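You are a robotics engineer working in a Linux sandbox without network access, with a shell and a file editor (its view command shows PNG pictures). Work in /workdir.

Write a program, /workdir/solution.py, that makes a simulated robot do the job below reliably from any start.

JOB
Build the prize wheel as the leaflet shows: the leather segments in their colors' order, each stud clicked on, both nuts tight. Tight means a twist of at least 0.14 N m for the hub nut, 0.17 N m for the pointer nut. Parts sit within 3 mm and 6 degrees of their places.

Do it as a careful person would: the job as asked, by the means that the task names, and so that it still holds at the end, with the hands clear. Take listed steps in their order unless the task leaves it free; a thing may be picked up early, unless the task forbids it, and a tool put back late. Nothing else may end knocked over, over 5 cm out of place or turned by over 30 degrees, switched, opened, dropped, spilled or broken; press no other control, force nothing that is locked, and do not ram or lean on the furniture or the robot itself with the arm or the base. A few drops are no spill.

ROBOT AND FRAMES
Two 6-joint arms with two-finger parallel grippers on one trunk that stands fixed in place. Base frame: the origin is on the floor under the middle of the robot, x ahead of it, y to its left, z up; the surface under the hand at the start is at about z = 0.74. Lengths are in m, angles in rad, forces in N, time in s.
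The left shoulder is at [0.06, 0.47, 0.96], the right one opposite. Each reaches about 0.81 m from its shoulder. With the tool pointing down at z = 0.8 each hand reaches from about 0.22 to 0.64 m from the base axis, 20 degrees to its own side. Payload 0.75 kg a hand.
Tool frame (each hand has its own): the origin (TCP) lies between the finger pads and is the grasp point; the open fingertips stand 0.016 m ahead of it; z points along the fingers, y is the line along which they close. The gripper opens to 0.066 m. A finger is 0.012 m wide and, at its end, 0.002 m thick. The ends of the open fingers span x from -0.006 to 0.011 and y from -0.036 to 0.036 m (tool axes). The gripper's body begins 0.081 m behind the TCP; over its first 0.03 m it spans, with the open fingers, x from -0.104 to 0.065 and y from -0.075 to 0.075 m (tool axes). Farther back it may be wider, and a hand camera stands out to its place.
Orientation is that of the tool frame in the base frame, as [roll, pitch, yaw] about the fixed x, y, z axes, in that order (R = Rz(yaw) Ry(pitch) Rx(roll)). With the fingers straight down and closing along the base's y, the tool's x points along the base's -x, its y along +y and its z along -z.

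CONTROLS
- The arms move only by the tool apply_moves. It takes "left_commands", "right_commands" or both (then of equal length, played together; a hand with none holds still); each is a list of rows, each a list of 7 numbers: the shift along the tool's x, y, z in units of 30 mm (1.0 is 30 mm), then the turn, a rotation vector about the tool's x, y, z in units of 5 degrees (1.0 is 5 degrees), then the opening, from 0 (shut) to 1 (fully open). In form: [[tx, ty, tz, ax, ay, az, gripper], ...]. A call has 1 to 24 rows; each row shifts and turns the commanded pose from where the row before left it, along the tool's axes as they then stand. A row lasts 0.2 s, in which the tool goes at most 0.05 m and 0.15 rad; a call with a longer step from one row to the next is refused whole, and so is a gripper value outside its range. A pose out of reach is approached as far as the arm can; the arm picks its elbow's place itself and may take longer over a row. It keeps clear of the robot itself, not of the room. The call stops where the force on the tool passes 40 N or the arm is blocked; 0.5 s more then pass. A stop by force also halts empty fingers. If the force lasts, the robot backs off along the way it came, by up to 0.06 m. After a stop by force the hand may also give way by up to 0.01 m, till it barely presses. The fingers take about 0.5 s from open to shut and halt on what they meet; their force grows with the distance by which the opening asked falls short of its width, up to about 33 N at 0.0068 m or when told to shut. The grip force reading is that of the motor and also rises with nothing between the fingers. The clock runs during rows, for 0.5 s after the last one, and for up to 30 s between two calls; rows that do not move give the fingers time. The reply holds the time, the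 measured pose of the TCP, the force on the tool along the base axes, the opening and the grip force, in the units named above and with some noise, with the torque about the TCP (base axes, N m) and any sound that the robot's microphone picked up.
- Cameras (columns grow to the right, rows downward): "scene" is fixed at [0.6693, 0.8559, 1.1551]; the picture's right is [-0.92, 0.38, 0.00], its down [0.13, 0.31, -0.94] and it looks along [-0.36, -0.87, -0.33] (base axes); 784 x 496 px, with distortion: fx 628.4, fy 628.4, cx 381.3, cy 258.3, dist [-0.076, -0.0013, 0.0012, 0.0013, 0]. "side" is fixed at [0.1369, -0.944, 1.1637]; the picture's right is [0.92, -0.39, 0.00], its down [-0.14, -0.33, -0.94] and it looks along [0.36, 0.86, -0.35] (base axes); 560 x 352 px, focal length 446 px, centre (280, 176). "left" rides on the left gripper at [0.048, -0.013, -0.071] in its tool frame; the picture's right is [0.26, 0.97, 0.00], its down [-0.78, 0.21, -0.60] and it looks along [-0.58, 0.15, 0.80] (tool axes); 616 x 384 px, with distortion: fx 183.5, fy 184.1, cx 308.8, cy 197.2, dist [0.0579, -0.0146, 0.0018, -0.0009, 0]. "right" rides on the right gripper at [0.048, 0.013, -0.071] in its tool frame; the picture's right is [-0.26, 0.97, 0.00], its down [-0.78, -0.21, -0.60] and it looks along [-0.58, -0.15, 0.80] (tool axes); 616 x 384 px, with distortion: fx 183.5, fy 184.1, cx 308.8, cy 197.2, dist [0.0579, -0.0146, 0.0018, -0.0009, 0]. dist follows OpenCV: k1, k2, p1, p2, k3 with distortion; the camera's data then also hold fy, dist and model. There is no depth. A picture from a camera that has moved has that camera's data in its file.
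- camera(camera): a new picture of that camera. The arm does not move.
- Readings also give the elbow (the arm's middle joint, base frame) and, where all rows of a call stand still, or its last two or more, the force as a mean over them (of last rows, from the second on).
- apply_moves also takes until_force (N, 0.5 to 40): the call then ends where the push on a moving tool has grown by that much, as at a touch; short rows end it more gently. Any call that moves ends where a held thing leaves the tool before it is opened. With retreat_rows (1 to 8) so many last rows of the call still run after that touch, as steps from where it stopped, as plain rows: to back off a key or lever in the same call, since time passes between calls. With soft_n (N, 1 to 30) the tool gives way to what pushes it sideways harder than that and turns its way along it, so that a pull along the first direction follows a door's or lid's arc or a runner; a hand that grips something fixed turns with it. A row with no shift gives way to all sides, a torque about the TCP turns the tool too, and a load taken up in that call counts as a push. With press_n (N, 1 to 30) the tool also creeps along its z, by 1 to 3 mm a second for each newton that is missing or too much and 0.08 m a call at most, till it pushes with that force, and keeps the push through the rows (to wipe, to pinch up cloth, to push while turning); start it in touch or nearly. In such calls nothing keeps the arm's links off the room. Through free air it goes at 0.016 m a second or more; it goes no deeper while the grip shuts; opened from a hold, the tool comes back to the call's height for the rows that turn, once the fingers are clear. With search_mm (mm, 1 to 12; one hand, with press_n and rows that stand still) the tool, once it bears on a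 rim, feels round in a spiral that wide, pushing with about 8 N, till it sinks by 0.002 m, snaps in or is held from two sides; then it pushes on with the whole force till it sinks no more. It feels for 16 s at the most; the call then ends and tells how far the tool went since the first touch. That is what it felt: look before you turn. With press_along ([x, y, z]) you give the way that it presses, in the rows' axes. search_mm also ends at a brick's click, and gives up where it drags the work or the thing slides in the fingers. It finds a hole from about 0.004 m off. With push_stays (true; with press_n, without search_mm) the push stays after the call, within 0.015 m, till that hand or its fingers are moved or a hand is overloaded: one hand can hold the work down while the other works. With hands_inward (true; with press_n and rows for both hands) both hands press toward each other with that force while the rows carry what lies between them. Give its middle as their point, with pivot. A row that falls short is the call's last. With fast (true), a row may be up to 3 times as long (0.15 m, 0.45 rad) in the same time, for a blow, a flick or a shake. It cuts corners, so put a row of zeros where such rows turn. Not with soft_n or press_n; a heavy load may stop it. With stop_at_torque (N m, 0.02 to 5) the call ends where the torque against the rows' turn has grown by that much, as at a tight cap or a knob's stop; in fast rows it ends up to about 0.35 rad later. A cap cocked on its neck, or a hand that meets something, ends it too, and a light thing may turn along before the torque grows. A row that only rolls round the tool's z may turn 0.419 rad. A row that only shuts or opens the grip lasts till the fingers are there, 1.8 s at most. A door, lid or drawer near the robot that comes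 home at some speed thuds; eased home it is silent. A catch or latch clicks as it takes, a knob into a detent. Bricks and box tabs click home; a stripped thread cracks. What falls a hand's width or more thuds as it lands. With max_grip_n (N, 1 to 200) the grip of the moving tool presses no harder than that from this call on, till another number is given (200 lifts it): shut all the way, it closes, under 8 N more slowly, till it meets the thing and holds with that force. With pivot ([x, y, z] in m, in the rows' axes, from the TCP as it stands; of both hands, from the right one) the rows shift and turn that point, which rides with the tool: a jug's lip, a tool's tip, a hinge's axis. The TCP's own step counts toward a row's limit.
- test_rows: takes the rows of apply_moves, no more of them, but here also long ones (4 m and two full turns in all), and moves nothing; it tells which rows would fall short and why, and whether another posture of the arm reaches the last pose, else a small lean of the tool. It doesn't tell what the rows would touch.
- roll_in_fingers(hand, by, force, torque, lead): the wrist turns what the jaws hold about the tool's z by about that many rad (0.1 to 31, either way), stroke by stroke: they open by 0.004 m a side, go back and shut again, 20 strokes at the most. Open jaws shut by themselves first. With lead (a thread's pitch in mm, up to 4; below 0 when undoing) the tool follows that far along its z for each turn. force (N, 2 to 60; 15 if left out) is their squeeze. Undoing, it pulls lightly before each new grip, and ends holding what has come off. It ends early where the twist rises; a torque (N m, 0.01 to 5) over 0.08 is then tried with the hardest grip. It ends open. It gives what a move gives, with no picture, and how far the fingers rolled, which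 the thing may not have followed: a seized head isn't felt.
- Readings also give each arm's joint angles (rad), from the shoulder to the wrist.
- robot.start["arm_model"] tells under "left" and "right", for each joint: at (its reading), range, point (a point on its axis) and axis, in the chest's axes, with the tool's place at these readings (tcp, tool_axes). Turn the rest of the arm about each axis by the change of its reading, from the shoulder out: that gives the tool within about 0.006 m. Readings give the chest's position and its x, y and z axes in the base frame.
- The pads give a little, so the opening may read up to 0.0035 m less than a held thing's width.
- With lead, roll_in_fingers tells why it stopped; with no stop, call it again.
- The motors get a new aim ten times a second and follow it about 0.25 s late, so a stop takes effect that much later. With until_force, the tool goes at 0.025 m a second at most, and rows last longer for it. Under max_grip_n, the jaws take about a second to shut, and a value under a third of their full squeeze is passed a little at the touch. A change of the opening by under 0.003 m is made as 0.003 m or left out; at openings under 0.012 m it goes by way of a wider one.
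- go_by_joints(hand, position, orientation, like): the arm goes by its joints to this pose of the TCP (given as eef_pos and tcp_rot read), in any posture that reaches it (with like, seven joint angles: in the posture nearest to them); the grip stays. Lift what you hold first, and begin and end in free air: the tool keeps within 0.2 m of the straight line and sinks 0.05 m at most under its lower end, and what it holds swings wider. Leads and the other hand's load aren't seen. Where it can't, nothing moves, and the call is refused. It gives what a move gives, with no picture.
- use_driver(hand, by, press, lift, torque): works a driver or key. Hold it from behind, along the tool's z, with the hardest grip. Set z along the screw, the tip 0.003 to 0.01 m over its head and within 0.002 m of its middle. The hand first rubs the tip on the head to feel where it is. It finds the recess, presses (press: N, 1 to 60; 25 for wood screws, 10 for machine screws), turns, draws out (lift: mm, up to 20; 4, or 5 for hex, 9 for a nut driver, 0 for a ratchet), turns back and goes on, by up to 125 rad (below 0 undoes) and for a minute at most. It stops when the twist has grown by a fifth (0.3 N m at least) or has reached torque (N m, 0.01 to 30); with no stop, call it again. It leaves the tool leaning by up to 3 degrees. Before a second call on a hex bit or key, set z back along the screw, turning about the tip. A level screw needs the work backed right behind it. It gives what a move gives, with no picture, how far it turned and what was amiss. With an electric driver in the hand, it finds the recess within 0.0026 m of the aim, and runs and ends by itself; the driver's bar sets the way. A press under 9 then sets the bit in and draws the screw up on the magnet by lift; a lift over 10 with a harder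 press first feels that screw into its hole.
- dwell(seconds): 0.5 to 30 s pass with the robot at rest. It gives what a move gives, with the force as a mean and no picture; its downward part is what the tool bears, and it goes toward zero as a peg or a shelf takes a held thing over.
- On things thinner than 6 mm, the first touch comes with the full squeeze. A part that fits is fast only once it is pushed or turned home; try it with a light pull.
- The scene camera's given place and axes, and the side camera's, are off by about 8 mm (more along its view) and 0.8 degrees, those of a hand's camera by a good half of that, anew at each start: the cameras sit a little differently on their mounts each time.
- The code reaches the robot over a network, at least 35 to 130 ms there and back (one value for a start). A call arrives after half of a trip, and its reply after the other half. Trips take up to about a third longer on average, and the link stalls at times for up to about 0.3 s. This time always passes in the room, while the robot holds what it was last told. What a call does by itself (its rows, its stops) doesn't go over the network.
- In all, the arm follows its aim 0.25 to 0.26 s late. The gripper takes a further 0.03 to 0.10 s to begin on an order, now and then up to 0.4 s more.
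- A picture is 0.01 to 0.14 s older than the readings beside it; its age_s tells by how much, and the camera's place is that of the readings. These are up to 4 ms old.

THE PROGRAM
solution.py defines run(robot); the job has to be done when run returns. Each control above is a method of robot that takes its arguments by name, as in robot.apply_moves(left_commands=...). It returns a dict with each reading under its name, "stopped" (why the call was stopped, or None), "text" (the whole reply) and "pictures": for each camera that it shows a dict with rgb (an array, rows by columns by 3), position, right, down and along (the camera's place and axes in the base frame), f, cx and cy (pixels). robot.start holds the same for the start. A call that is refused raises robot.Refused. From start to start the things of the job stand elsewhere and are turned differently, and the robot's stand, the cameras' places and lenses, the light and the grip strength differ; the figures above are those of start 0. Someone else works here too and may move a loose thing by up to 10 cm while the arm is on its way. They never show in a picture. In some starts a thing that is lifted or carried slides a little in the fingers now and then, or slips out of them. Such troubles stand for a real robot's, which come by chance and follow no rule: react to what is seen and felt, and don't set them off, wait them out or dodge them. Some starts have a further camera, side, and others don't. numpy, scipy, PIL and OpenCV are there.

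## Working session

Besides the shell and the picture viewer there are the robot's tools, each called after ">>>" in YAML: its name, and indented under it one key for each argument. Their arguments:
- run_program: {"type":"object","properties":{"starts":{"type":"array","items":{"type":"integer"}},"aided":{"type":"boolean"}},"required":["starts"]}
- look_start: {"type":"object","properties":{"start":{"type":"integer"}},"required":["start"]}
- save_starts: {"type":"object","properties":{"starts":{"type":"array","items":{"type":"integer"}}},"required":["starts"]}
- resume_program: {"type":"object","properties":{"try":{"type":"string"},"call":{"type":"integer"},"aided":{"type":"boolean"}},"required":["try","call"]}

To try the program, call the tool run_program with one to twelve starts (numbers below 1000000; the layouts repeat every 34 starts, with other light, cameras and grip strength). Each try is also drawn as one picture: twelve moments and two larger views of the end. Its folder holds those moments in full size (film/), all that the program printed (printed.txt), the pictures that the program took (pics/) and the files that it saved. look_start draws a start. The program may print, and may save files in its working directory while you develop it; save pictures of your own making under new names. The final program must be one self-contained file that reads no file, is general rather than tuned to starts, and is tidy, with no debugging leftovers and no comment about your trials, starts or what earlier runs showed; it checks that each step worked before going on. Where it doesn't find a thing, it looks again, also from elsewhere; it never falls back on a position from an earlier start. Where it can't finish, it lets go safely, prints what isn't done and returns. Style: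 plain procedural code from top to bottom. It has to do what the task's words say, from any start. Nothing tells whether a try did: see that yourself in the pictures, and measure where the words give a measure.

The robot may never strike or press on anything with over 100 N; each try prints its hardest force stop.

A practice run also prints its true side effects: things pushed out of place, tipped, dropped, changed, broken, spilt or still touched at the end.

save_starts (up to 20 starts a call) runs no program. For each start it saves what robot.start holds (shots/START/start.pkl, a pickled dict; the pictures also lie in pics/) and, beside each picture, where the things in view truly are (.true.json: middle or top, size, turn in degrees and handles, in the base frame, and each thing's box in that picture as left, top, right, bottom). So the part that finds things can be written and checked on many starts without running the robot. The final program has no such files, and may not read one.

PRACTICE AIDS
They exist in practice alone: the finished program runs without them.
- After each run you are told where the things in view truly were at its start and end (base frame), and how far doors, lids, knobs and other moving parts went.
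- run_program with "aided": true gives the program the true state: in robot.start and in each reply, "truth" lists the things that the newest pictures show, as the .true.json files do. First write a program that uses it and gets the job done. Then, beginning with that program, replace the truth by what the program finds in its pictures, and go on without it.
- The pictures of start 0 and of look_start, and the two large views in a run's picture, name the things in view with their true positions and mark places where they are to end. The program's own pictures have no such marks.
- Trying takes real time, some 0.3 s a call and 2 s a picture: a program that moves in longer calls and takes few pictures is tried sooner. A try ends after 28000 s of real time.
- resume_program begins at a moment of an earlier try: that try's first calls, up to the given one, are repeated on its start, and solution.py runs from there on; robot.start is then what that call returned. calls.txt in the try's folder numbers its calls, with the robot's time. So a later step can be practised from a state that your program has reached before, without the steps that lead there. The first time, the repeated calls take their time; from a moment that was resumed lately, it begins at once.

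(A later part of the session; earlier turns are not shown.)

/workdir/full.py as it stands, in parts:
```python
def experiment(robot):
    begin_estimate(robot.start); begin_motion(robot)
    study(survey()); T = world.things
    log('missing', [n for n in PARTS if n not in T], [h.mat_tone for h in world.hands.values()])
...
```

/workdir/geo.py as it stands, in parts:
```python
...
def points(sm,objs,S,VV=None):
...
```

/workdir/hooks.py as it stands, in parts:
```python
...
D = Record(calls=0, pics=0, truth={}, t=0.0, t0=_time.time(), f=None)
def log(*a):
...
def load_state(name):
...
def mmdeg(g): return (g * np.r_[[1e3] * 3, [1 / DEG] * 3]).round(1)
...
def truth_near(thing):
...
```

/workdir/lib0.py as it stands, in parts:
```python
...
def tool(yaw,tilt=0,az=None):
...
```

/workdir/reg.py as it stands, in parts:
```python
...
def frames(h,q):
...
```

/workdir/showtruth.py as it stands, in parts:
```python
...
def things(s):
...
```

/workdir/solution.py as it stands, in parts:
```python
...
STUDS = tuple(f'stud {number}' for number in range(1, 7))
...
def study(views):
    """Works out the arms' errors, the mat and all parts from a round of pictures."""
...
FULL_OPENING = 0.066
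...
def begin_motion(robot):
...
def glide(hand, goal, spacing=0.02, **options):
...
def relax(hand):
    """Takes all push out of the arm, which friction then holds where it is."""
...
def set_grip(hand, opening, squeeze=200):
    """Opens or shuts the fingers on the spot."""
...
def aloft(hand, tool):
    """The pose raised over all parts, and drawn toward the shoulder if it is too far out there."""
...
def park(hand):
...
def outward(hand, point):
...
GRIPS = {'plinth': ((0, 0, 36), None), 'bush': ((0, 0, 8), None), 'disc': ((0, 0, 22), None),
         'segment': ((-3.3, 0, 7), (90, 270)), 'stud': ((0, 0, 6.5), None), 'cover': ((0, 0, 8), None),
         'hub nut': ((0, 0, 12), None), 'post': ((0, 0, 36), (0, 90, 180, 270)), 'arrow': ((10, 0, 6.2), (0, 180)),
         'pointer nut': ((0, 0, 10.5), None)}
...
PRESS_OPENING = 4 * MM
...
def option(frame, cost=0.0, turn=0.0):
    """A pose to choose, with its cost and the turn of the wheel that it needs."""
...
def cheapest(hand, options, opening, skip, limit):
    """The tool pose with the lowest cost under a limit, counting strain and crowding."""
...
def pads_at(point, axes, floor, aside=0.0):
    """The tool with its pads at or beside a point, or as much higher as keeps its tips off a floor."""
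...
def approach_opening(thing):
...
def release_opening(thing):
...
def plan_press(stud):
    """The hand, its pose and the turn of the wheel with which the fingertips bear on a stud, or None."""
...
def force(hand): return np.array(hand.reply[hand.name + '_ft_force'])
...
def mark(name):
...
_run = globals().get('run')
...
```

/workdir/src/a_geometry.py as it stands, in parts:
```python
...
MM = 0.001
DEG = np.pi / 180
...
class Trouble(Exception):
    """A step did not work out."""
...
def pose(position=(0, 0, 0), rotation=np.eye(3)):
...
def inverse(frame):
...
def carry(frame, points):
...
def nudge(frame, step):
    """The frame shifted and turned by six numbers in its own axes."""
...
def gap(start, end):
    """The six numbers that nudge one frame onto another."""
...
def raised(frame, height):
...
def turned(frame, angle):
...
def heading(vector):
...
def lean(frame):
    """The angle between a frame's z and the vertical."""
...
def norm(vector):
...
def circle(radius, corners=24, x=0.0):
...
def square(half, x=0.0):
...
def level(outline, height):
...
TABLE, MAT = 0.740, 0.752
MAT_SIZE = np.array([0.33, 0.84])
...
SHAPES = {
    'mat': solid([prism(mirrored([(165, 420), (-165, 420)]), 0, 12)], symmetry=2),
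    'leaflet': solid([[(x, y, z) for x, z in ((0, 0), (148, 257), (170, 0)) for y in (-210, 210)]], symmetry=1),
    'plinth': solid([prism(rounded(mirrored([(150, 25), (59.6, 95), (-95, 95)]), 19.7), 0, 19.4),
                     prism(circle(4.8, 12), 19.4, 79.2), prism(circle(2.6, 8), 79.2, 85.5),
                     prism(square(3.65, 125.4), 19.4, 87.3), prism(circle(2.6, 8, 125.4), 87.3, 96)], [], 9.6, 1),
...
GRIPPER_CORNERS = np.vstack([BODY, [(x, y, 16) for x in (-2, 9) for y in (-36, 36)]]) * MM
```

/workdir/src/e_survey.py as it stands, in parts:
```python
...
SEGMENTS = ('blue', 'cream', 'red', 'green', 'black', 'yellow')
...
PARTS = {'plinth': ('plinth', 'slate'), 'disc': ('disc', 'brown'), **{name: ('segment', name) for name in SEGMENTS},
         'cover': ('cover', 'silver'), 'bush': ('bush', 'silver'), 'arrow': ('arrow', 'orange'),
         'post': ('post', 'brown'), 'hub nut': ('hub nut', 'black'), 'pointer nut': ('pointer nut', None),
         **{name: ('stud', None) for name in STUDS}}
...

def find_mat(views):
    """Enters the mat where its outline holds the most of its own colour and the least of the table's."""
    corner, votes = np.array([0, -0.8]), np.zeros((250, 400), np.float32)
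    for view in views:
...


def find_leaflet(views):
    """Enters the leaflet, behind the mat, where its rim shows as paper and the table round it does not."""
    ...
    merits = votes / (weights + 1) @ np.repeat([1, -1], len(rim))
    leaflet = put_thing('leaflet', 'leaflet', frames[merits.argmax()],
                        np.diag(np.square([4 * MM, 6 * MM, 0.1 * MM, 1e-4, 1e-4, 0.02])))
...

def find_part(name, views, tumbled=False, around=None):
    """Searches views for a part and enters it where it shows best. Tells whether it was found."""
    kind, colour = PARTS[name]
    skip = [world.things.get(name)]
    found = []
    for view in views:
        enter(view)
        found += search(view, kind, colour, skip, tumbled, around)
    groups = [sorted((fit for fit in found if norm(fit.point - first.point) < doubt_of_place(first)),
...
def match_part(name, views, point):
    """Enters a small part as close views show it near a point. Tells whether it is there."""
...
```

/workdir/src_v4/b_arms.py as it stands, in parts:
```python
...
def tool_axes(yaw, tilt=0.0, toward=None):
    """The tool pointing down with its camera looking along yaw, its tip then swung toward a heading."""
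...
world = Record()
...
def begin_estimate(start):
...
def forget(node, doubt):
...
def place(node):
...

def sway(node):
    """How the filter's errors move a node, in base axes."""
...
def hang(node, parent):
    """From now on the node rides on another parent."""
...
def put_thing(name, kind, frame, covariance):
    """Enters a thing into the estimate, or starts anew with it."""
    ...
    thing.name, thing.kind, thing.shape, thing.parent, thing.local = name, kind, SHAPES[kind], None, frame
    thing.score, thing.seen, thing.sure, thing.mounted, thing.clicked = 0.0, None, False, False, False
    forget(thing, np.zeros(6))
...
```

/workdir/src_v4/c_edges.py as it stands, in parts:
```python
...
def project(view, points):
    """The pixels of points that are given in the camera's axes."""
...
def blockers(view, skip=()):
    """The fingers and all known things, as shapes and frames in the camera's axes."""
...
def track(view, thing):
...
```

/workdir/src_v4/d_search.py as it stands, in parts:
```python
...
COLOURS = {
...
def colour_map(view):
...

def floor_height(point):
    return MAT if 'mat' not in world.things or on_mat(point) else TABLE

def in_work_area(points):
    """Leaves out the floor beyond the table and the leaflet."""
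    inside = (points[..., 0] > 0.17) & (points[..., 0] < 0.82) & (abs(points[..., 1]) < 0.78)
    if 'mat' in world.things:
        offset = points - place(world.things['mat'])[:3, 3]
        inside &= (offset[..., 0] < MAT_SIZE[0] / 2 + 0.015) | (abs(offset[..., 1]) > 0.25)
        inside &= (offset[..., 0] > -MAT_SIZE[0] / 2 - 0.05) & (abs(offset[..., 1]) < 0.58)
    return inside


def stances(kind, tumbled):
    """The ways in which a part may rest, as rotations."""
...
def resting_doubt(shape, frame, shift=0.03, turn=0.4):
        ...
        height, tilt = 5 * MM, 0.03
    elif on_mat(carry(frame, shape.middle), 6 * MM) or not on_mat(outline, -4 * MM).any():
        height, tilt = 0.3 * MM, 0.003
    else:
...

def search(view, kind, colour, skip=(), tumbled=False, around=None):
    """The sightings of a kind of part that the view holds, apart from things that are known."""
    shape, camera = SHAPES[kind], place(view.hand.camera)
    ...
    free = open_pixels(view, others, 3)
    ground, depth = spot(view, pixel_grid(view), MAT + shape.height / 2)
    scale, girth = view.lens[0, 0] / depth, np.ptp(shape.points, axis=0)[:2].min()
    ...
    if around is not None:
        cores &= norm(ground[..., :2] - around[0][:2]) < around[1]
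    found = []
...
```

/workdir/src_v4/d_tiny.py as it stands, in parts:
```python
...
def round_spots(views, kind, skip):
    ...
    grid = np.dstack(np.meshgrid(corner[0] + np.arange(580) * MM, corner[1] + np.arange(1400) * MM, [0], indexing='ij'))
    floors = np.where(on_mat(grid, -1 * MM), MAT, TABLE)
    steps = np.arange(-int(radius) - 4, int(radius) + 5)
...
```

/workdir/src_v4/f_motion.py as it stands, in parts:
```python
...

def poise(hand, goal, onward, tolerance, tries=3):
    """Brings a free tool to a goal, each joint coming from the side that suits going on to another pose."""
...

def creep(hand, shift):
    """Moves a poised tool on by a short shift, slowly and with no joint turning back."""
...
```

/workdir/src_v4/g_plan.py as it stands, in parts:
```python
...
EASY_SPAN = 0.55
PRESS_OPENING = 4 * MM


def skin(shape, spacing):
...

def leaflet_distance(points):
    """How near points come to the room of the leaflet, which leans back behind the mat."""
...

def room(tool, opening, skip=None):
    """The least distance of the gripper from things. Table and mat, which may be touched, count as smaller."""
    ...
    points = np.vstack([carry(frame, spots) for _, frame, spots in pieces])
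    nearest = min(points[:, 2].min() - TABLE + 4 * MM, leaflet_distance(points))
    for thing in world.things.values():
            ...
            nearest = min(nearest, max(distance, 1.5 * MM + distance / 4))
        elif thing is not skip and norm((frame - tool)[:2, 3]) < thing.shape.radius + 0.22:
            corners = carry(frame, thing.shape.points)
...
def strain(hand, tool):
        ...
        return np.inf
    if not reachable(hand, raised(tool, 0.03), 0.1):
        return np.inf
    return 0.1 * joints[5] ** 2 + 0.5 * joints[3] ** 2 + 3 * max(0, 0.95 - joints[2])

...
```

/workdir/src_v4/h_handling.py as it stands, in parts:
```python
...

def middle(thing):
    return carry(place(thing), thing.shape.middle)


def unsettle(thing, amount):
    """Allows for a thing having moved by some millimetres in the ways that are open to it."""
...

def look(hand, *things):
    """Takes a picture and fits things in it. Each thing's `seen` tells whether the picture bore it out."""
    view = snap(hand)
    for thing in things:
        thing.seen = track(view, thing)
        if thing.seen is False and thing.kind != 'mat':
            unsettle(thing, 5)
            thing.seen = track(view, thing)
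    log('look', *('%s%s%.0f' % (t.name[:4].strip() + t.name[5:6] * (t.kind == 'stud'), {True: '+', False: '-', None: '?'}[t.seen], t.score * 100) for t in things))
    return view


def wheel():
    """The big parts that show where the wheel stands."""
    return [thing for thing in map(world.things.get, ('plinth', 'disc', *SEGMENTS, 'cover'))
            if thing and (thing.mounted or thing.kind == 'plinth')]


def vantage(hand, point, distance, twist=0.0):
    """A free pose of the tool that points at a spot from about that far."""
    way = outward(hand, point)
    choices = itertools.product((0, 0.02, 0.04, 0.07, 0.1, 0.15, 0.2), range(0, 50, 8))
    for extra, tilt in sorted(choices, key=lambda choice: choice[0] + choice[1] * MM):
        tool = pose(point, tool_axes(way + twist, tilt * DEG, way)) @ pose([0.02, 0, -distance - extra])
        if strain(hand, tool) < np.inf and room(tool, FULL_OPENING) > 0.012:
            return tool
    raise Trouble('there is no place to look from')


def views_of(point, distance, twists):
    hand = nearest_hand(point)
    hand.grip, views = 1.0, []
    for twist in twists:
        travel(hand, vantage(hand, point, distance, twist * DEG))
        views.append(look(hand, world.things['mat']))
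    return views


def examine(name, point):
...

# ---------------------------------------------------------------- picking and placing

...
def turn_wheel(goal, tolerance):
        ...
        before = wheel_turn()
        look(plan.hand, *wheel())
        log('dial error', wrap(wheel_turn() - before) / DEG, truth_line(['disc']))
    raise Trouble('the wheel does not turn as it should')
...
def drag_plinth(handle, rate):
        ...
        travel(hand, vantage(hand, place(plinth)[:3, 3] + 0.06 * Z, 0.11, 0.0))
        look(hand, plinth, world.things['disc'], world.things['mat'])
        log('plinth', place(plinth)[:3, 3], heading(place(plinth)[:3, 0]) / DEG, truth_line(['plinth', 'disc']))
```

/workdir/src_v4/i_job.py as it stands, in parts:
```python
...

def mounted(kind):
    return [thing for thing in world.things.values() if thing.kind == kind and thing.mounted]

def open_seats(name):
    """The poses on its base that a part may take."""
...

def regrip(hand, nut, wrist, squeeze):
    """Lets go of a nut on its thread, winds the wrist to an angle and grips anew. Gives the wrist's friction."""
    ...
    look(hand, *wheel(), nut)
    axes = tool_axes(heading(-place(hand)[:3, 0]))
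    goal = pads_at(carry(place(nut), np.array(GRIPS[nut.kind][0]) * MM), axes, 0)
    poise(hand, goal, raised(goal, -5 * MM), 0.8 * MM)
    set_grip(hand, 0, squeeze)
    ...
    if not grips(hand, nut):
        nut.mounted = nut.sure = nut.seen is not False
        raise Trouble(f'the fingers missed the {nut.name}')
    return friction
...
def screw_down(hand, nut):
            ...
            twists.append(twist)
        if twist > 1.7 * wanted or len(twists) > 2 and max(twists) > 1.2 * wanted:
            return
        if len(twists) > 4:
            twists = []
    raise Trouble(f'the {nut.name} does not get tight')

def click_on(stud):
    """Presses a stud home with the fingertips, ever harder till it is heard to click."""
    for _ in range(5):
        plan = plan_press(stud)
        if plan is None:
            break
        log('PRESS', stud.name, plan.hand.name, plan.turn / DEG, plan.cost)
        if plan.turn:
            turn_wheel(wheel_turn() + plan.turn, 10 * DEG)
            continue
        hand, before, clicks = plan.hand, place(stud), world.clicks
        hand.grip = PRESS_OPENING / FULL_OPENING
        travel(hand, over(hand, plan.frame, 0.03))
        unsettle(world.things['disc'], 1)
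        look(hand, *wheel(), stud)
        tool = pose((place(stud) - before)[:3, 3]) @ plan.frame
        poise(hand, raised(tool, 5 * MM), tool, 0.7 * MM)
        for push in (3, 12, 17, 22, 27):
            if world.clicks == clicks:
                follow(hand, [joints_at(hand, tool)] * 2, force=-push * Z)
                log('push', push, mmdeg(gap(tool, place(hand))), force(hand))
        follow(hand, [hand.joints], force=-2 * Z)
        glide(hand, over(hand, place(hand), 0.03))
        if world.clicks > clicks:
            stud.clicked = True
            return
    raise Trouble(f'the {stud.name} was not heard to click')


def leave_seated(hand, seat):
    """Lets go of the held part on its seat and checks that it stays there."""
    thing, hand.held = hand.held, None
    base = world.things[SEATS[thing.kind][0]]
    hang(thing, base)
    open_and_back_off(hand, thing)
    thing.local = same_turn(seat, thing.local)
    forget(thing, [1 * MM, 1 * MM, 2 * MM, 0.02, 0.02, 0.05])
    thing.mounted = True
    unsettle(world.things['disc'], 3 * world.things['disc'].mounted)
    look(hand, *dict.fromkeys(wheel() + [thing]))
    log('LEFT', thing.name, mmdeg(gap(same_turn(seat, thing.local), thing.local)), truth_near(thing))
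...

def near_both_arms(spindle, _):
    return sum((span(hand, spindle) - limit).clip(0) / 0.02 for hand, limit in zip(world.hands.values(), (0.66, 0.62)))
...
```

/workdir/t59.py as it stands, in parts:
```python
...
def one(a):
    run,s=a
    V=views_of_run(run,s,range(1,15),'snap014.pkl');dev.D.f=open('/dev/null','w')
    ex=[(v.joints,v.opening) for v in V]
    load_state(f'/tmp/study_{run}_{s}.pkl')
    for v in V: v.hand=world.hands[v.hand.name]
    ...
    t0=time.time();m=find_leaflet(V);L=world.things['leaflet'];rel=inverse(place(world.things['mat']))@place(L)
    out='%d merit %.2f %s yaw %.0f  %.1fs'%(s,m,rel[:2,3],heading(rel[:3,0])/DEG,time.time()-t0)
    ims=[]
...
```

```bash
cd /workdir && cat > edit.py <<'EOF'
def sub(f,a,b,n=1):
    f='/workdir/src/'+f;s=open(f).read(); assert s.count(a)>=1,(f,a); assert n==0 or s.count(a)==1,('ambiguous',f,a); open(f,'w').write(s.replace(a,b))
def cut(f,start,end,new):
    f='/workdir/src/'+f;s=open(f).read(); i=s.index(start); j=s.index(end,i+1) if end else len(s); open(f,'w').write(s[:i]+new+s[j:])
EOF
python3 - <<'EOF'
from edit import *
sub('a_geometry.py',"((0, 0), (148, 257), (170, 0)) for y in (-210, 210)]]","((-4, 0), (144, 260), (170, 0)) for y in (-215, 215)]]")
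cut('e_survey.py',"    leaflet = put_thing('leaflet'","def find_part(","""    put_thing('leaflet', 'leaflet', frames[merits.argmax()], np.zeros((6, 6)))
    log('leaflet', merits.max() / len(rim) / 2, (inverse(place(world.things['mat'])) @ frames[merits.argmax()])[:2, 3])


""")
sub('e_survey.py',"    find_mat(views)\n","    find_mat(views)\n    find_leaflet(views)\n")
cut('d_search.py',"def in_work_area","def stances",'''def in_work_area(points):
    """Leaves out what lies beyond the table or far from the mat."""
    inside = (points[..., 0] > 0.17) & (points[..., 0] < 0.82) & (abs(points[..., 1]) < 0.78)
    if 'mat' in world.things:
        offset = points - place(world.things['mat'])[:3, 3]
        inside &= (offset[..., 0] > -MAT_SIZE[0] / 2 - 0.05) & (abs(offset[..., 1]) < 0.58)
    return inside


''')
cut('g_plan.py',"def leaflet_distance","def room","")
sub('g_plan.py',"nearest = min(points[:, 2].min() - TABLE + 4 * MM, leaflet_distance(points))","nearest = points[:, 2].min() - TABLE + 4 * MM")
sub('g_plan.py',"norm((frame - tool)[:2, 3]) < thing.shape.radius + 0.22","norm(middle(thing) - tool[:3, 3]) < thing.shape.radius + 0.2")
sub('g_plan.py',"""    if not reachable(hand, raised(tool, 0.03), 0.1):
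        return np.inf
""","""    if not reachable(hand, raised(tool, 0.03), 0.1) or (carry(tool, GRIPPER_CORNERS) < TRUNK).all(1).any():
        return np.inf
""")
sub('g_plan.py',"PRESS_OPENING = 4 * MM\n","PRESS_OPENING = 4 * MM\nTRUNK = np.array([0.185, np.inf, 0.89])\n")
cut('h_handling.py',"def middle(thing)","def unsettle","")
sub('b_arms.py',"def sway(node):",'''def middle(thing):
    return carry(place(thing), thing.shape.middle)


def sway(node):''')
cut('f_motion.py',"def poise","def creep",'''def poise(hand, goal, onward, tolerance):
    """Brings a free tool to a goal, each joint coming from the side that suits going on to another pose."""
    joints = joints_at(hand, goal)
    ways = np.where(joints_at(hand, onward) - joints < -1e-3, -1, 1)
    run_up = ways * droop(hand, joints)[1] * [1, 0.5, 1, 1, 1, 1]
    path = line(hand, place(hand), goal)
    for attempt in range(5):
        follow(hand, path + [joints - share * run_up for share in (1, 1, 0.99, 0.6, 0.3, 0.1, 0)], learn=0)
        path, miss = [], carry(place(hand), PAD) - carry(goal, PAD)
        log('poise', (miss * 1e3).round(1))
        if miss[2] > 7 * MM:
            raise Trouble(f'something is in the way of the {hand.name} hand')
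        anchor(hand, 0.6 if norm(miss) < 2.5 * MM else 1.0)
        if norm(miss * [1, 1, 0.4]) < tolerance * (1 + 0.25 * attempt):
            return


''')
EOF
cat > t60.py <<'EOF'
from t44 import *
import time,dev
for run,s,names in (('028',206,['yellow']),('029',256,['arrow','yellow','black']),('029',264,['yellow','arrow']),('028',207,['yellow']),('028',215,['yellow'])):
    V=views_of_run(run,s,range(1,15),'snap014.pkl');dev.D.f=open('/dev/null','w')
    load_state(f'/tmp/study_{run}_{s}.pkl')
    for v in V: v.hand=world.hands[v.hand.name]
    find_leaflet(V)
    for n in names:
        th=world.things[n];t0=time.time()
        h=nearest_hand(middle(th))
        p=plan_move(th,free_places(th,h,h))
        q=plan_slide(th)
        print(s,n,middle(th),'span %.3f'%span(h,middle(th)),'yaw %.0f'%(heading(place(th)[:3,0])/DEG),'move',p and (p.hand.name,p.tilt,round(p.cost,2)),'slide',q and (q.hand.name,(q.tools[-1]-q.tools[0])[:2,3],round(180-lean(q.tools[0])/DEG)),'%.1fs'%(time.time()-t0))
EOF
python3 t60.py
```

```text
206 yellow [ 0.686 -0.248  0.747] span 0.664 yaw -74 move ('right', 30, np.float64(2.46)) slide ('right', array([ 0.  , -0.07]), 30) 0.1s
256 arrow [ 0.552 -0.094  0.757] span 0.619 yaw 98 move None slide ('right', array([-0.061,  0.035]), 15) 0.4s
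256 yellow [ 0.544 -0.553  0.759] span 0.491 yaw 96 move ('right', 0, np.float64(0.23)) slide None 0.2s
256 black [ 0.594 -0.46   0.757] span 0.534 yaw -100 move ('right', 10, np.float64(1.71)) slide None 0.3s
264 yellow [ 0.654 -0.484  0.752] span 0.594 yaw 41 move ('right', -30, np.float64(3.03)) slide ('right', array([ 0.017, -0.01 ]), 15) 0.1s
264 arrow [ 0.565 -0.019  0.757] span 0.677 yaw 157 move None slide ('right', array([-0.032, -0.023]), 35) 0.1s
207 yellow [ 0.668 -0.315  0.748] span 0.628 yaw -174 move None slide ('right', array([-0.   , -0.069]), 20) 0.1s
215 yellow [ 0.658 -0.402  0.753] span 0.602 yaw 78 move ('right', -20, np.float64(3.05)) slide ('right', array([ 0.  , -0.07]), 15) 0.1s
```

```bash
cd /workdir && echo "plinth unseen:"; grep -h "look" runs/02[89]*/log.txt | grep "plin-" | cut -c1-150 | head -20; grep -h "look" runs/02[89]*/log.txt | grep -c "plin"; echo "dial:"; grep -h "dial error" runs/02[89]*/log.txt | awk '{printf "%.1f ", $5}'; echo; echo "push3 z:"; grep -h "push 3 " runs/02[89]*/log.txt | sed 's/.*push 3 \[ *//; s/\].*//' | awk '{printf "%s ", $3}'; echo; grep -h -A12 "STATE cover " runs/028*/log.txt | grep "wheel\|dial" | cut -c1-100 | head -30; grep -h "END" runs/028*/log.txt
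```

```text
plinth unseen:
1233
dial:
4.6 -1.0 -3.1 -2.6 -3.9 -1.4 -6.6 -4.4 -5.0 -5.4 -4.5 -5.1 -4.1 -5.7 1.4 -1.6 -0.7 -1.3 -1.3 0.8 -2.3 2.0 0.9 0.8 -0.1 2.8 2.7 1.2 1.2 2.6 1.7 1.4 1.6 -0.7 -1.8 0.2 -0.9 1.9 -2.6 2.5 -0.2 1.1 3.0 2.0 1.3 -0.7 -3.3 1.5 2.8 0.9 2.2 1.9 1.3 -2.0 1.5 10.1 11.0 9.7 0.5 -0.2 -5.5 1.8 0.5 1.0 1.7 2.3 3.8 1.1 -0.9 -2.3 -0.2 -0.9 0.8 -0.4 1.8 1.8 1.8 -0.6 -0.6 -0.9 -1.8 1.2 -2.7 -0.5 -1.1 -0.1 0.2 -1.0 -1.3 0.9 -2.0 -1.3 -1.5 -1.7 -1.1 
push3 z:
0. 3.1 4.5 4. 3. 4.7 -0. -0.2 -0.1 3.2 4.2 2.8 -0.2 0.7 -0.6 0.2 -0.7 -0.6 -0. -0.3 0.7 0. 0. 0.7 0.9 0.8 -0.4 -0.4 -1. -0.7 -0.5 0.1 -0.1 -0.2 -0.4 1.5 4.5 3.4 2.7 2.8 -5.6 -6.1 0.5 -0.4 -0.1 -1. -1.1 -1.3 -0.8 -0.8 -1.2 2.4 2.2 2.7 2.3 2.4 -0.8 -1.1 -1. -0.8 0.4 0.2 -0.3 -0.5 0.6 
[1097 1681] wheel -48.483781108702196
[1105 1692] dial error -1.4481240823261625 disc [0.412, -0.223, 0.805] y-28 t0 z0.788
[1105 1692] wheel 0.8283744280172761
[868 1388] wheel -144.08938170020267
[878 1410] dial error 0.8440620501885211 disc [0.365, -0.158, 0.805] y48 t0 z0.788
[878 1410] wheel -73.41956222011561
[886 1421] dial error -2.272369339077245 disc [0.365, -0.159, 0.805] y-26 t0 z0.788
[886 1421] wheel 1.9833122462804207
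[763 1267] wheel 106.95651045905119
[771 1277] dial error 0.18496877806470413 disc [0.413, -0.21, 0.805] y-143 t0 z0.788
[771 1277] wheel 54.77707363476295
[779 1288] dial error -0.8671335867354036 disc [0.413, -0.21, 0.805] y-89 t0 z0.788
[779 1288] wheel 1.6745914955999932
[913 1408] wheel 131.407417929214
[921 1419] dial error -0.745254659391748 disc [0.415, -0.225, 0.805] y84 t0 z0.788
[921 1419] wheel 67.40598574874613
[929 1430] dial error -3.3319467186795926 disc [0.415, -0.225, 0.805] y148 t0 z0.788
[929 1430] wheel 6.197755615537301
[878 1357] wheel -78.92309415745954
[755 1257] wheel 155.5520015578185
[763 1267] dial error -2.3483688092794837 disc [0.419, -0.228, 0.805] y-20 t0 z0.788
[763 1267] wheel 107.64474238111059
[771 1277] dial error -0.2111368796465685 disc [0.419, -0.228, 0.805] y30 t0 z0.788
[771 1277] wheel 57.35202814183551
[1040 1594] wheel -130.19494673374405
[1048 1605] dial error 1.7955647681636802 disc [0.271, -0.122, 0.805] y-22 t0 z0.788
[1048 1605] wheel -68.44792902013326
[1056 1619] dial error 1.7929076717067467 disc [0.271, -0.122, 0.805] y-87 t0 z0.788
[1056 1619] wheel -3.996190212655045
[731 1153] wheel -146.2177735814524
[1534 2515] END 280 pics 5914 s real
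[1215 2082] END 261 pics 3569 s real
[326 499] END 82 pics 817 s real
[1165 2030] END 256 pics 3593 s real
[1297 2173] END 255 pics 3976 s real
[100 210] END 42 pics 365 s real
[831 1521] END 242 pics 2020 s real
[1640 2947] END 388 pics 5882 s real
[1548 2878] END 396 pics 5099 s real
[1406 2333] END 255 pics 5891 s real
[1125 1933] END 243 pics 3371 s real
[441 962] END 175 pics 1017 s real
```

```bash
cd /workdir && grep -h "push \|snap\|PRESS" runs/028*/log.txt | python3 -c "
import sys,re
out=''
for l in sys.stdin:
    if 'PRESS' in l: out+='\n'+' '.join(l.split()[3:6])+': '
    elif 'snap' in l: out+='* '
    else:
        m=re.search(r'push (\d+) \[([^\]]*)\]',l); v=m.group(2).split(); out+='%s:%s '%(m.group(1),v[2])
print('\n'.join(x for x in out.split('\n') if '3:' in x[8:]))
" | awk '{$1="";print}' | paste - - | cut -c1-170
```

```text
 1 right: 3:0. * 12:1.9	 2 right: 3:3.1 12:7.5 17:7.7 22:8.1 27:8.3
 2 right: 3:4.5 12:7.5 17:7.8 22:7.9 27:8.2	 2 right: 3:4. 12:7.9 17:7.9 22:8.4 27:8.6
 2 right: 3:3. 12:7.6 17:7.5 22:7.8 27:8.	 2 right: 3:4.7 12:7.9 17:8.1 22:8.3 27:8.6
 3 right: 3:-0. * 12:1.8	 4 right: 3:-0.2 12:0.9 * 17:1.7
 5 right: 3:-0.1 * 12:1.8	 6 right: 3:3.2 12:7.3 17:7.4 22:7.6 27:7.9
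 6 right: 3:4.2 12:7.5 17:7.8 22:7.9 27:8.1	 6 right: 3:2.8 12:7.2 17:7.3 22:7.6 27:7.8
 6 right: 3:-0.2 12:6.7 17:6.9 22:7.1 27:7.4	 6 right: 3:0.7 12:6.6 17:7.1 22:7.3 27:7.6
 1 right: 3:-0.6 12:0.9 * 17:1.3	 2 right: 3:0.2 12:1.2 * 17:2.3
 3 right: 3:-0.7 * 12:1.5	 4 right: 3:-0.6 * 12:1.4
 5 right: 3:-0. * 12:1.3	 6 right: 3:-0.3 12:0.9 * 17:1.6
 1 right: 3:0.7 12:1.4 * 17:2.1	 2 right: 3:0. 12:1.1 * 17:1.9
 3 right: 3:0. * 12:2.2	 4 right: 3:0.7 12:1.9 * 17:2.3
 5 right: 3:0.9 * 12:2.1	 6 right: 3:0.8 12:1.9 17:2.1 22:2.2 * 27:2.7
 1 right: 3:-0.4 * 12:1.1	 2 right: 3:-0.4 12:0.1 * 17:1.3
 3 right: 3:-1. 12:0.3 17:0.6 * 22:0.9	 4 right: 3:-0.7 * 12:0.6
 5 right: 3:-0.5 12:0.3 * 17:0.6	 6 right: 3:0.1 * 12:0.8
 1 right: 3:-0.1 12:0.9 * 17:1.6	 2 right: 3:-0.2 12:0.4 * 17:1.7
 3 right: 3:-0.4 12:1.1 * 17:1.8	 4 right: 3:1.5 12:2.8 17:3.1 22:3.2 27:3.4
 4 right: 3:4.5 12:7.7 17:7.8 22:7.9 27:8.1	 4 right: 3:3.4 12:7.5 17:7.7 22:7.9 27:8.3
 4 right: 3:2.7 12:7.4 17:7.7 22:7.7 27:7.9	 4 right: 3:2.8 12:7.5 17:7.8 22:8. 27:8.2
 5 right: 3:-5.6 12:-5.4 17:-5.2 22:-5.1 27:-5.	 5 right: 3:-6.1 12:-5.5 17:-5.3 22:-5.2
 6 right: 3:0.5 * 12:1.8	 1 right: 3:-0.4 12:0.4 * 17:1.5
 2 right: 3:-0.1 12:1. * 17:1.7	 3 right: 3:-1. * 12:0.5
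 4 right: 3:-1.1 12:-0.2 * 17:0.5	 5 right: 3:-1.3 12:0.1 17:0.4 22:0.6 * 27:0.9
 6 right: 3:-0.8 12:0.1 17:0.4 * 22:1.3	 1 right: 3:-0.8 12:-0.2 17:-0. * 22:0.4
 2 right: 3:-1.2 * 12:0.2	 3 right: 3:2.4 12:5.6 17:7.4 22:10.4 27:14.8
 3 right: 3:2.2 12:5.4 17:7.7 22:10.9 27:14.3	 3 right: 3:2.7 12:5.6 17:8.1 22:12.3 27:14.8
 3 right: 3:2.3 12:5.7 17:7.2 22:11.2 27:14.3	 3 right: 3:2.4 12:5.4 17:6.7 22:10.4 27:14.4
 4 right: 3:-0.8 * 12:0.5	 5 right: 3:-1.1 * 12:0.2
 6 right: 3:-1. 12:1. * 17:5.1	 1 right: 3:-0.8 * 12:1.2
 2 right: 3:0.4 12:1.2 * 17:2.1	 3 right: 3:0.2 * 12:1.6
 4 right: 3:-0.3 * 12:1.3	 5 right: 3:-0.5 12:0.2 * 17:1.5
 6 right: 3:0.6 12:1.1 17:1.3 * 22:1.6	
```

```bash
cd /workdir && python3 - <<'EOF'
from edit import *
# ---- raised floors
cut('h_handling.py',"def wheel():","def vantage","")
cut('d_search.py',"def floor_height","def in_work_area",'''def wheel():
    """The big parts that show where the wheel stands, the lowest first."""
    return [thing for thing in map(world.things.get, ('plinth', 'disc', *SEGMENTS, 'cover'))
            if thing and (thing.mounted or thing.kind == 'plinth')]


def mounted(kind):
    return [thing for thing in world.things.values() if thing.kind == kind and thing.mounted]


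def floor_height(points):
    """The height of what lies under points: the table, the mat or a part of the wheel."""
    if 'mat' not in world.things:
        return MAT
    heights = np.where(on_mat(points), MAT, TABLE)
    for thing in wheel():
        frame, slab = place(thing), thing.shape.hulls[0]
        near = thing.sure & (norm((points - carry(frame, slab.middle))[..., :2]) < slab.radius)
        if near.any():
            inner = carry(inverse(frame), points[near]) * [1, 1, 0] + slab.middle[2] * Z
            inside = (inner @ slab.planes[:, :3].T + slab.planes[:, 3]).max(-1) < 0
            heights[near] = np.where(inside, round(frame[2, 3] + 2 * slab.middle[2], 3), heights[near])
    return heights[()]


''')
sub('d_search.py',"""    elif on_mat(carry(frame, shape.middle), 6 * MM) or not on_mat(outline, -4 * MM).any():
""","""    elif outline[:, 2].min() > MAT + 0.01:
        height, tilt = 6 * MM, 0.25
    elif on_mat(carry(frame, shape.middle), 6 * MM) or not on_mat(outline, -4 * MM).any():
""")
sub('d_search.py','''def search(view, kind, colour, skip=(), tumbled=False, around=None):
    """The sightings of a kind of part that the view holds, apart from things that are known."""''','''def search(view, kind, colour, skip, floor, tumbled, around):
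    """The sightings of a kind of part at about a floor's height that the view holds, apart from known things."""''')
sub('d_search.py',"spot(view, pixel_grid(view), MAT + shape.height / 2)","spot(view, pixel_grid(view), floor + shape.height / 2)")
sub('d_search.py',"""        cores &= norm(ground[..., :2] - around[0][:2]) < around[1]""","""        cores &= norm(ground[..., :2] - around[:2]) < 0.04""")
sub('d_tiny.py',"floors = np.where(on_mat(grid, -1 * MM), MAT, TABLE)","floors = floor_height(grid)")
sub('e_survey.py','''def find_part(name, views, tumbled=False, around=None):
    """Searches views for a part and enters it where it shows best. Tells whether it was found."""
    kind, colour = PARTS[name]
    skip = [world.things.get(name)]
''','''def find_part(name, views, floor=MAT, tumbled=False, around=None):
    """Searches views for a part and enters it where it shows best. Tells whether it was found."""
    kind, colour = PARTS[name]
    skip = [world.things.get(name)] + [thing for thing in wheel() if floor > MAT and PARTS[thing.name][1] != colour]
''')
sub('e_survey.py',"search(view, kind, colour, skip, tumbled, around)","search(view, kind, colour, skip, floor, tumbled, around)")
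cut('i_job.py',"def mounted(kind)","def open_seats","")

cut('h_handling.py',"def look(hand","def vantage",'''def look(hand, *things):
    """Takes a picture and fits things in it. Each thing's `seen` tells whether the picture bore it out."""
    view, things = snap(hand), list(dict.fromkeys(things))
    for thing in things:
        thing.seen = track(view, thing)
        if thing.seen is False and thing.kind != 'mat':
            unsettle(thing, 5)
            thing.seen = track(view, thing)
    log('look', *('%s%s%.0f' % (t.name[:4].strip() + t.name[5:6] * (t.kind == 'stud'), {True: '+', False: '-', None: '?'}[t.seen], t.score * 100) for t in things))
    signs = [thing.seen for thing in wheel() if thing in things]
    if False in signs and True not in signs:
        world.things['plinth'].sure = False
        raise Trouble('the wheel is not where it was')
    return view


def check_colours(view):
    """Corrects the wheel's angle by whole sectors where the colours of its segments say so."""
    disc, to_camera = world.things['disc'], inverse(place(view.hand.camera))
    free, votes = open_pixels(view, blockers(view, world.things.values()), 5), np.zeros(6)
    for sectors, segment in itertools.product(range(6), mounted('segment')):
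        frame = to_camera @ turned(place(disc), sectors * 60 * DEG) @ segment.local
        pixels = project(view, carry(frame, level(circle(13), 14)[None] * MM)).astype(np.float32)
        colours, shown = (cv2.remap(image, pixels, None, cv2.INTER_NEAREST) for image in (colour_map(view), free))
        votes[sectors] += np.mean(shown * (colours == list(COLOURS).index(segment.name)))
    log('colours', votes.round(1))
    if votes.max() > 2 * votes[0] + 0.5:
        disc.local = turned(disc.local, votes.argmax() * 60 * DEG)


''')
cut('h_handling.py',"def views_of","# ---------------------------------------------------------------- picking",'''def views_of(point, distance, twists, *things):
    """Pictures of a point from several sides, in which the mat and some things are fitted."""
    hand = nearest_hand(point)
    hand.grip, views = 1.0, []
    for twist in twists:
        travel(hand, vantage(hand, point, distance, twist * DEG))
        views.append(look(hand, world.things['mat'], *things))
    return views


def examine(name, point):
    """Looks closely at whether and how a part lies at a point."""
    kind, floor = PARTS[name][0], floor_height(point)
    point, landmarks = np.r_[point[:2], floor + 8 * MM], wheel() if floor > MAT else []
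    if kind in CIRCLES:
        return match_part(name, views_of(point, 0.035, (-110, 0, 110), *landmarks), point)
    return find_part(name, views_of(point, 0.035 + SHAPES[kind].radius, (-60, 60), *landmarks), max(floor, MAT), True, point)


def spots_in(name, views, on_wheel=False):
    """Where views suggest that a part lies, beside the wheel or on it."""
    if PARTS[name][0] in CIRCLES:
        spots = round_spots(views, PARTS[name][0], [world.things.get(name)] + wheel() * on_wheel)
        return [point for point in spots if (floor_height(point) > MAT) == on_wheel][:2]
    floor = floor_height(carry(place(world.things['plinth']), 0.06 * X)) if on_wheel else MAT
    return [middle(world.things[name])] if find_part(name, views, floor, True) else []


def likely_places(name):
    """Yields places at which a part may lie, looking ever wider for it."""
    if name in world.things:
        last_seen = middle(world.things[name])
        yield last_seen
        yield from spots_in(name, views_of(np.r_[last_seen[:2], floor_height(last_seen)], 0.13, (-110, 0, 110)))
    if name != 'plinth':
        hub = carry(place(world.things['plinth']), [0.02, 0, 0.04])
        yield from spots_in(name, views_of(hub, 0.1, (-110, 0, 110), *wheel()), True)
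    for twist in (-80, 0):
        views = survey(twist)
        yield from spots_in(name, views)
        for other in [thing for thing in world.things.values() if thing.name in PARTS and thing not in wheel()]:
            if other.kind not in CIRCLES and not other.mounted:
                find_part(other.name, views, MAT, True)
        yield from spots_in(name, views)


def locate(name):
    """Makes sure of where and how a loose part lies."""
    if not (name in world.things and world.things[name].sure):
        if not any(examine(name, point) for point in likely_places(name)):
            raise Trouble(f'the {name} is not to be found')
        log('located', name, middle(world.things[name]), 'lean %.0f' % (lean(place(world.things[name])) / DEG), truth_near(world.things[name]))
    world.things[name].sure = True
    return world.things[name]


def locate_wheel():
    """Finds the plinth again, with all that is on it, near where it stood."""
    plinth, disc, choices = world.things['plinth'], world.things['disc'], []
    before, doubt = plinth.local, np.r_[0.015, 0.015, 0.3 * MM, 0.003, 0.003, 0.25]
    view = views_of(carry(before, 0.04 * Z), 0.14, [0])[0]
    for x, y, yaw in itertools.product(np.arange(-0.1, 0.11, 0.025), np.arange(-0.1, 0.11, 0.025), (-0.35, 0, 0.35)):
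        plinth.local = nudge(before, np.array([x, y, 0, 0, 0, yaw]))
        frame = inverse(place(view.hand.camera)) @ plinth.local
        fit = fit_shape(view, plinth.shape, frame, frame, np.diag(np.square(doubt + 0.002)), blockers(view, [plinth]),
                        (12, 12, 9, 6, 4, 2))
        if fit and fit.count > 150:
            choices.append((fit.score, gap(before, place(view.hand.camera) @ fit.frame) * [1, 1, 0, 0, 0, 1]))
    score, step = max(choices, key=lambda choice: choice[0], default=(0, None))
    plinth.local = nudge(before, step) if score > 0.55 else before
    log('wheel found', score, step is not None and mmdeg(step))
    forget(plinth, doubt * [0.3, 0.3, 1, 1, 1, 0.2])
    unsettle(disc, 12 * disc.mounted)
    check_colours(look(view.hand, *wheel()))
    for thing in wheel():
        thing.sure = True


def lose(thing):
    """Notes that a part lies loose somewhere below where it was."""
    hang(thing, None)
    thing.local = rested(thing.shape, thing.local[:3, :3], middle(thing))
    thing.mounted = thing.sure = thing.clicked = False


''')
sub('h_handling.py',"""        look(plan.hand, *wheel())
""","""        check_colours(look(plan.hand, *wheel()))
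""")
sub('h_handling.py',"""        look(hand, plinth, world.things['disc'], world.things['mat'])
""","""        check_colours(look(hand, world.things['mat'], *wheel()))
""")
EOF
grep -n "tumbled\|around" src/*.py
```

```text
src/d_search.py:139:def stances(kind, tumbled):
src/d_search.py:144:    if tumbled and kind in ('bush', 'post', 'hub nut'):
src/d_search.py:146:    if tumbled and kind == 'hub nut':
src/d_search.py:200:def search(view, kind, colour, skip, floor, tumbled, around):
src/d_search.py:211:    if around is not None:
src/d_search.py:212:        cores &= norm(ground[..., :2] - around[:2]) < 0.04
src/d_search.py:223:                  for rotation in stances(kind, tumbled)]
src/e_survey.py:79:def find_part(name, views, floor=MAT, tumbled=False, around=None):
src/e_survey.py:86:        found += search(view, kind, colour, skip, floor, tumbled, around)
src/g_plan.py:171:    """A grip and a place with which a tumbled part gets upright, or else onto its side in the open; or None."""
```

```bash
cd /workdir && grep -h -B1 "LEFT" runs/02[89]*/log.txt | python3 -c "
import sys,re,collections
L=[l for l in sys.stdin if not l.startswith('--')]
R=collections.defaultdict(list)
for a,b in zip(L[::2],L[1::2]):
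    n=b.split('LEFT ')[1].split(' [')[0];k=n[:4].strip()+(n[5:6] if n.startswith('stud') else '')
    m=re.search(k+r'([+?-])(\d+)',a);g=[float(x) for x in re.search(r'\[([^\]]*)\] T',b).group(1).split()]
    R[n.split()[0] if n.startswith('stud') else n].append(m.group(1)+m.group(2)+('(%.0f,%.0f)'%((g[0]**2+g[1]**2)**.5,g[2]) if max(map(abs,g[:3]))>1.5 else ''))
for n,v in R.items(): print(n,' '.join(v))
"
```

```text
bush +97 +81 +86 +92 +93 +89 +79 +85 +90 +76 +79 +79 +79 +69 +93
disc +86 +85 +83 +90 +85 +87 +81 +81 +84 +84 +90 +83 +81 +83 +84
blue +96 +96 +67(2,2) +75(1,-3) +77 +98 +96 +95 +71 +96 +95(2,0) +95 +81 +79(2,1) +94
cream +97 +96 +73 +88 +96 +93 +96 +84 +96 +97 +94 +96 +96 +95 +97
red +66(1,2) +94 +93 +96 +92 +92 -55 +93 +76 +91
green +93(1,2) +67 +77 +90 +95 +93 +86(1,-6) +85 +65 +86
black +94 +90 +94 +87 +73(1,2) +98 +62 +71(1,2) +77(1,-5) +79(3,-3)
yellow +59(1,2) +94(2,1) +93(2,-0) +95 +98 +82 +95 +68(2,4) +93
stud +77 +97 +98 +99 +99 -38 +77 +83 +92 +97 +97 +94 +99 +99 +96 +94 +97(1,2) +94 +97 +94 +89 +96 +91 +84 +97 +96 +98 +95 +97 +74 +87 -35 -37 +93 +94 +98 -45 +97 +81(1,2) +91 +75(1,2) +96 +51(1,-2) +83 +86 +84 +95 +96 +65 +75 +62(1,-2) +96 +82 +100 +97 +93 +96 +91 +98 +99 +99 +97
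cover +84 +95 +79 +84 +69 +81 +84(1,2) +84 +98 +80 +73 +75 +69
hub nut +91 +90 +92 +93 +94 +89 +95 +90
post +89(1,-2) +72(1,-2) +84(1,-2) +82 +95(1,-2) +89(2,-3) +89(1,-3) +81 +90 +88 +87(0,-2)
arrow +89(2,1) +85 +86 +84 +81(3,2) +87 +84(1,2) +89 +86(0,2) +87
pointer nut +91(2,-1) +93 +91 +86(3,0) +91 +92 +94 +86
```

```bash
cd /workdir && python3 - <<'EOF'
from edit import *
sub('b_arms.py',"thing.score, thing.seen, thing.sure, thing.mounted, thing.clicked = 0.0, None, False, False, False","thing.score, thing.seen, thing.sure, thing.mounted, thing.fast = 0.0, None, False, False, False")
sub('h_handling.py',"thing.mounted = thing.sure = thing.clicked = False","thing.mounted = thing.sure = thing.fast = False")
sub('i_job.py',"""        nut.mounted = nut.sure = nut.seen is not False
        raise Trouble""","""        raise Trouble""")
sub('i_job.py',"""        if twist > 1.7 * wanted or len(twists) > 2 and max(twists) > 1.2 * wanted:
            return
""","""        if twist > 1.7 * wanted or len(twists) > 2 and max(twists) > 1.2 * wanted:
            nut.fast = True
            return
""")
cut('i_job.py',"def click_on(stud)","def near_both_arms",'''def click_on(stud):
    """Presses a stud home with the fingertips, ever harder till it is heard to click."""
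    for _ in range(3):
        plan = plan_press(stud)
        if plan is None or not plan.turn:
            break
        turn_wheel(wheel_turn() + plan.turn, 10 * DEG)
    if plan is None or plan.turn:
        raise Trouble(f'the {stud.name} is out of reach')
    log('PRESS', stud.name, plan.hand.name, plan.turn / DEG, plan.cost)
    hand, before, clicks = plan.hand, place(stud), world.clicks
    hand.grip = PRESS_OPENING / FULL_OPENING
    travel(hand, over(hand, plan.frame, 0.03))
    unsettle(world.things['disc'], 1)
    look(hand, *wheel(), stud)
    tool = pose((place(stud) - before)[:3, 3]) @ plan.frame
    poise(hand, raised(tool, 5 * MM), tool, 0.7 * MM)
    for push in (3, 12, 17, 22, 27):
        follow(hand, [joints_at(hand, tool)] * 2, force=-push * Z)
        log('push', push, mmdeg(gap(tool, place(hand))), force(hand))
        amiss = abs((tool - place(hand))[2, 3]) > 4.5 * MM
        if amiss or world.clicks > clicks:
            break
    follow(hand, [hand.joints], force=-2 * Z)
    glide(hand, over(hand, place(hand), 0.03))
    stud.fast = world.clicks > clicks
    if not stud.fast and amiss:
        check_seated(stud)
    if not stud.fast:
        raise Trouble(f'the {stud.name} was not heard to click')


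def shows_on_seat(hand, thing):
    """Tells whether a picture shows a part where it was put."""
    seat = thing.local
    forget(thing, [1 * MM, 1 * MM, 2 * MM, 0.02, 0.02, 0.05])
    unsettle(world.things['disc'], 3 * world.things['disc'].mounted)
    look(hand, *wheel(), thing)
    log('LEFT', thing.name, mmdeg(gap(same_turn(seat, thing.local), thing.local)), truth_near(thing))
    thing.local = same_turn(seat, thing.local) if thing.kind == 'disc' else seat
    forget(thing, [0.3 * MM, 0.3 * MM, 0.3 * MM, 0.003, 0.003, 0.02])
    return thing.seen


def check_seated(thing):
    """Looks from several sides whether a part is on its seat, and takes it for loose if it is not."""
    hand = nearest_hand(middle(thing))
    hand.grip = 1.0
    for twist in (-70, 0, 70):
        travel(hand, vantage(hand, middle(thing), 0.04 + thing.shape.radius, twist * DEG))
        if shows_on_seat(hand, thing):
            return
    lose(thing)
    raise Trouble(f'the {thing.name} is not on its seat')


def put_on(name):
    """Fetches a part and brings it onto its seat, or a nut onto its thread."""
    plan = fetch(name)
    mark(name + '_held')
    hand, thing, clicks = plan.hand, plan.hand.held, world.clicks
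    seat = thread_on(hand, plan.target)
    hang(thing, world.things[SEATS[thing.kind][0]])
    thing.local = raised(same_turn(seat, thing.local), (thing.local - seat)[2, 3] * (name in NUT_TWISTS))
    forget(thing, [0.3 * MM, 0.3 * MM, 1 * MM, 0.003, 0.003, 0.02])
    hand.held, thing.mounted, thing.fast = None, True, world.clicks > clicks
    return hand, thing


def mount(name):
    if name not in world.things or not world.things[name].mounted:
        hand, thing = put_on(name)
        open_and_back_off(hand, thing)
        if not shows_on_seat(hand, thing):
            check_seated(thing)


def fasten_stud(name):
    mount(name)
    if not world.things[name].fast:
        click_on(world.things[name])


def fasten_nut(name):
    nut = world.things.get(name)
    if nut and nut.mounted:
        check_seated(nut)
        hand = nearest_hand(middle(nut))
        hand.grip = approach_opening(nut) / FULL_OPENING
        travel(hand, on_nut(nut, outward(hand, middle(nut))))
    else:
        hand, nut = put_on(name)
    mark(name + '_on')
    screw_down(hand, nut)
    open_and_back_off(hand, nut)


def red_to_pointer():
    turn_wheel(-heading(world.things['red'].local[:3, 3]), 1.8 * DEG)


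''')
sub('i_job.py',"""    axes = tool_axes(heading(-place(hand)[:3, 0]))
    goal = pads_at(carry(place(nut), np.array(GRIPS[nut.kind][0]) * MM), axes, 0)
""","""    goal = on_nut(nut, heading(-place(hand)[:3, 0]))
""")
sub('i_job.py',"def regrip(hand",'''def on_nut(nut, yaw):
    return pads_at(carry(place(nut), np.array(GRIPS[nut.kind][0]) * MM), tool_axes(yaw), 0)


def regrip(hand''')
open('src/j_run.py','w').write('''

# ---------------------------------------------------------------- the whole job

def free_hands():
    """Lays down what a hand still holds after a mishap, and opens the fingers."""
    for hand in world.hands.values():
        thing = hand.held
        if thing and grips(hand, thing):
            relax(hand)
            glide(hand, aloft(hand, place(hand)), 0.01)
            tools = [option(turned(end.frame, k * 30 * DEG) @ inverse(thing.local), end.cost)
                     for end in free_places(thing, hand, hand) for k in range(12)]
            end = cheapest(hand, tools, release_opening(thing), thing, np.inf)
            if end:
                put_down(hand, end.frame @ thing.local)
        if hand.held:
            hand.held = None
            lose(thing)
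        if hand.grip == 0:
            relax(hand)
            set_grip(hand, hand.opening + 0.01)


def persist(step, *arguments):
    """Carries out a step, and takes it up anew after a mishap."""
    mishap = None
    for _ in range(7):
        try:
            if mishap:
                free_hands()
            if not all(thing.sure for thing in wheel()):
                locate_wheel()
            return step(*arguments)
        except Trouble as trouble:
            log('TROUBLE', trouble)
            mishap = trouble
    raise mishap


def take_stock():
    """Surveys the table until the plinth and the mat are known, and looks further for any part that is missing."""
    study(survey())
    log('missing', [n for n in PARTS if n not in world.things], [h.mat_tone for h in world.hands.values()])
    for name in PARTS:
        if name not in world.things:
            locate(name)


def inspect_wheel():
    """Looks at the finished wheel from several sides. Gives the names of the parts that no picture bears out."""
    parts, hand = [world.things[name] for name in PARTS if name != 'bush'], nearest_hand(middle(world.things['disc']))
    unseen, hand.grip = {part.name for part in parts}, 1.0
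    for point, twist in itertools.product((0.06, -0.04), (0, -100, 100)):
        if unseen:
            travel(hand, vantage(hand, carry(place(world.things['plinth']), [point, 0, 0.07]), 0.07, twist * DEG))
            check_colours(look(hand, *wheel(), *parts))
            unseen -= {part.name for part in parts if part.seen}
    return sorted(unseen)


def build():
    persist(take_stock)
    mark('survey')
    plinth, disc = world.things['plinth'], world.things['disc']
    if span(world.hands['left'], place(plinth)[:3, 3]) > 0.7:
        persist(drag_plinth, plinth, near_both_arms)
    for name in ('bush', 'disc', *SEGMENTS, *STUDS):
        persist(mount, name)
        mark(name)
    persist(drag_plinth, disc, under_right_arm)
    mark('dragged')
    for name in STUDS:
        persist(fasten_stud, name)
    mark('clicked')
    persist(mount, 'cover')
    persist(red_to_pointer)
    mark('aligned')
    persist(fasten_nut, 'hub nut')
    mark('hub nut')
    persist(mount, 'post')
    persist(mount, 'arrow')
    mark('arrow')
    persist(fasten_nut, 'pointer nut')
    mark('pointer nut')
    unseen = persist(inspect_wheel)
    persist(red_to_pointer)
    print('The wheel is built.' if not unseen else 'The wheel is built, but these were not seen: ' + ', '.join(unseen))


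def undone():
    """What is left to do, as far as the program knows."""
    for name, (kind, _) in PARTS.items():
        thing = world.things.get(name)
        if kind != 'plinth' and not (thing and thing.mounted):
            yield f'{name} not mounted'
        elif (kind == 'stud' or kind in NUT_TWISTS) and not thing.fast:
            yield f'{name} not fast'


def clear_hands():
    free_hands()
    for hand in world.hands.values():
        park(hand)


def run(robot):
    begin_estimate(robot.start)
    begin_motion(robot)
    try:
        build()
    except (Trouble, robot.Refused) as trouble:
        print(f'Stopped: {trouble}. Not done: {", ".join([*undone(), "red turned to the pointer"])}.')
    for _ in range(3):
        try:
            return clear_hands()
        except (Trouble, robot.Refused) as trouble:
            print(f'While clearing the hands: {trouble}.')
''')
open('full.py','w').write('''def experiment(robot):
    _run(robot)
''')
EOF
./build.sh full.py; python3 -m pyflakes solution.py 2>&1 | head; grep -n "clicked\|recover\|leave_seated" src/*.py
```

```text
python3.13: No module named pyflakes
src/j_run.py:75:    mark('clicked')
```

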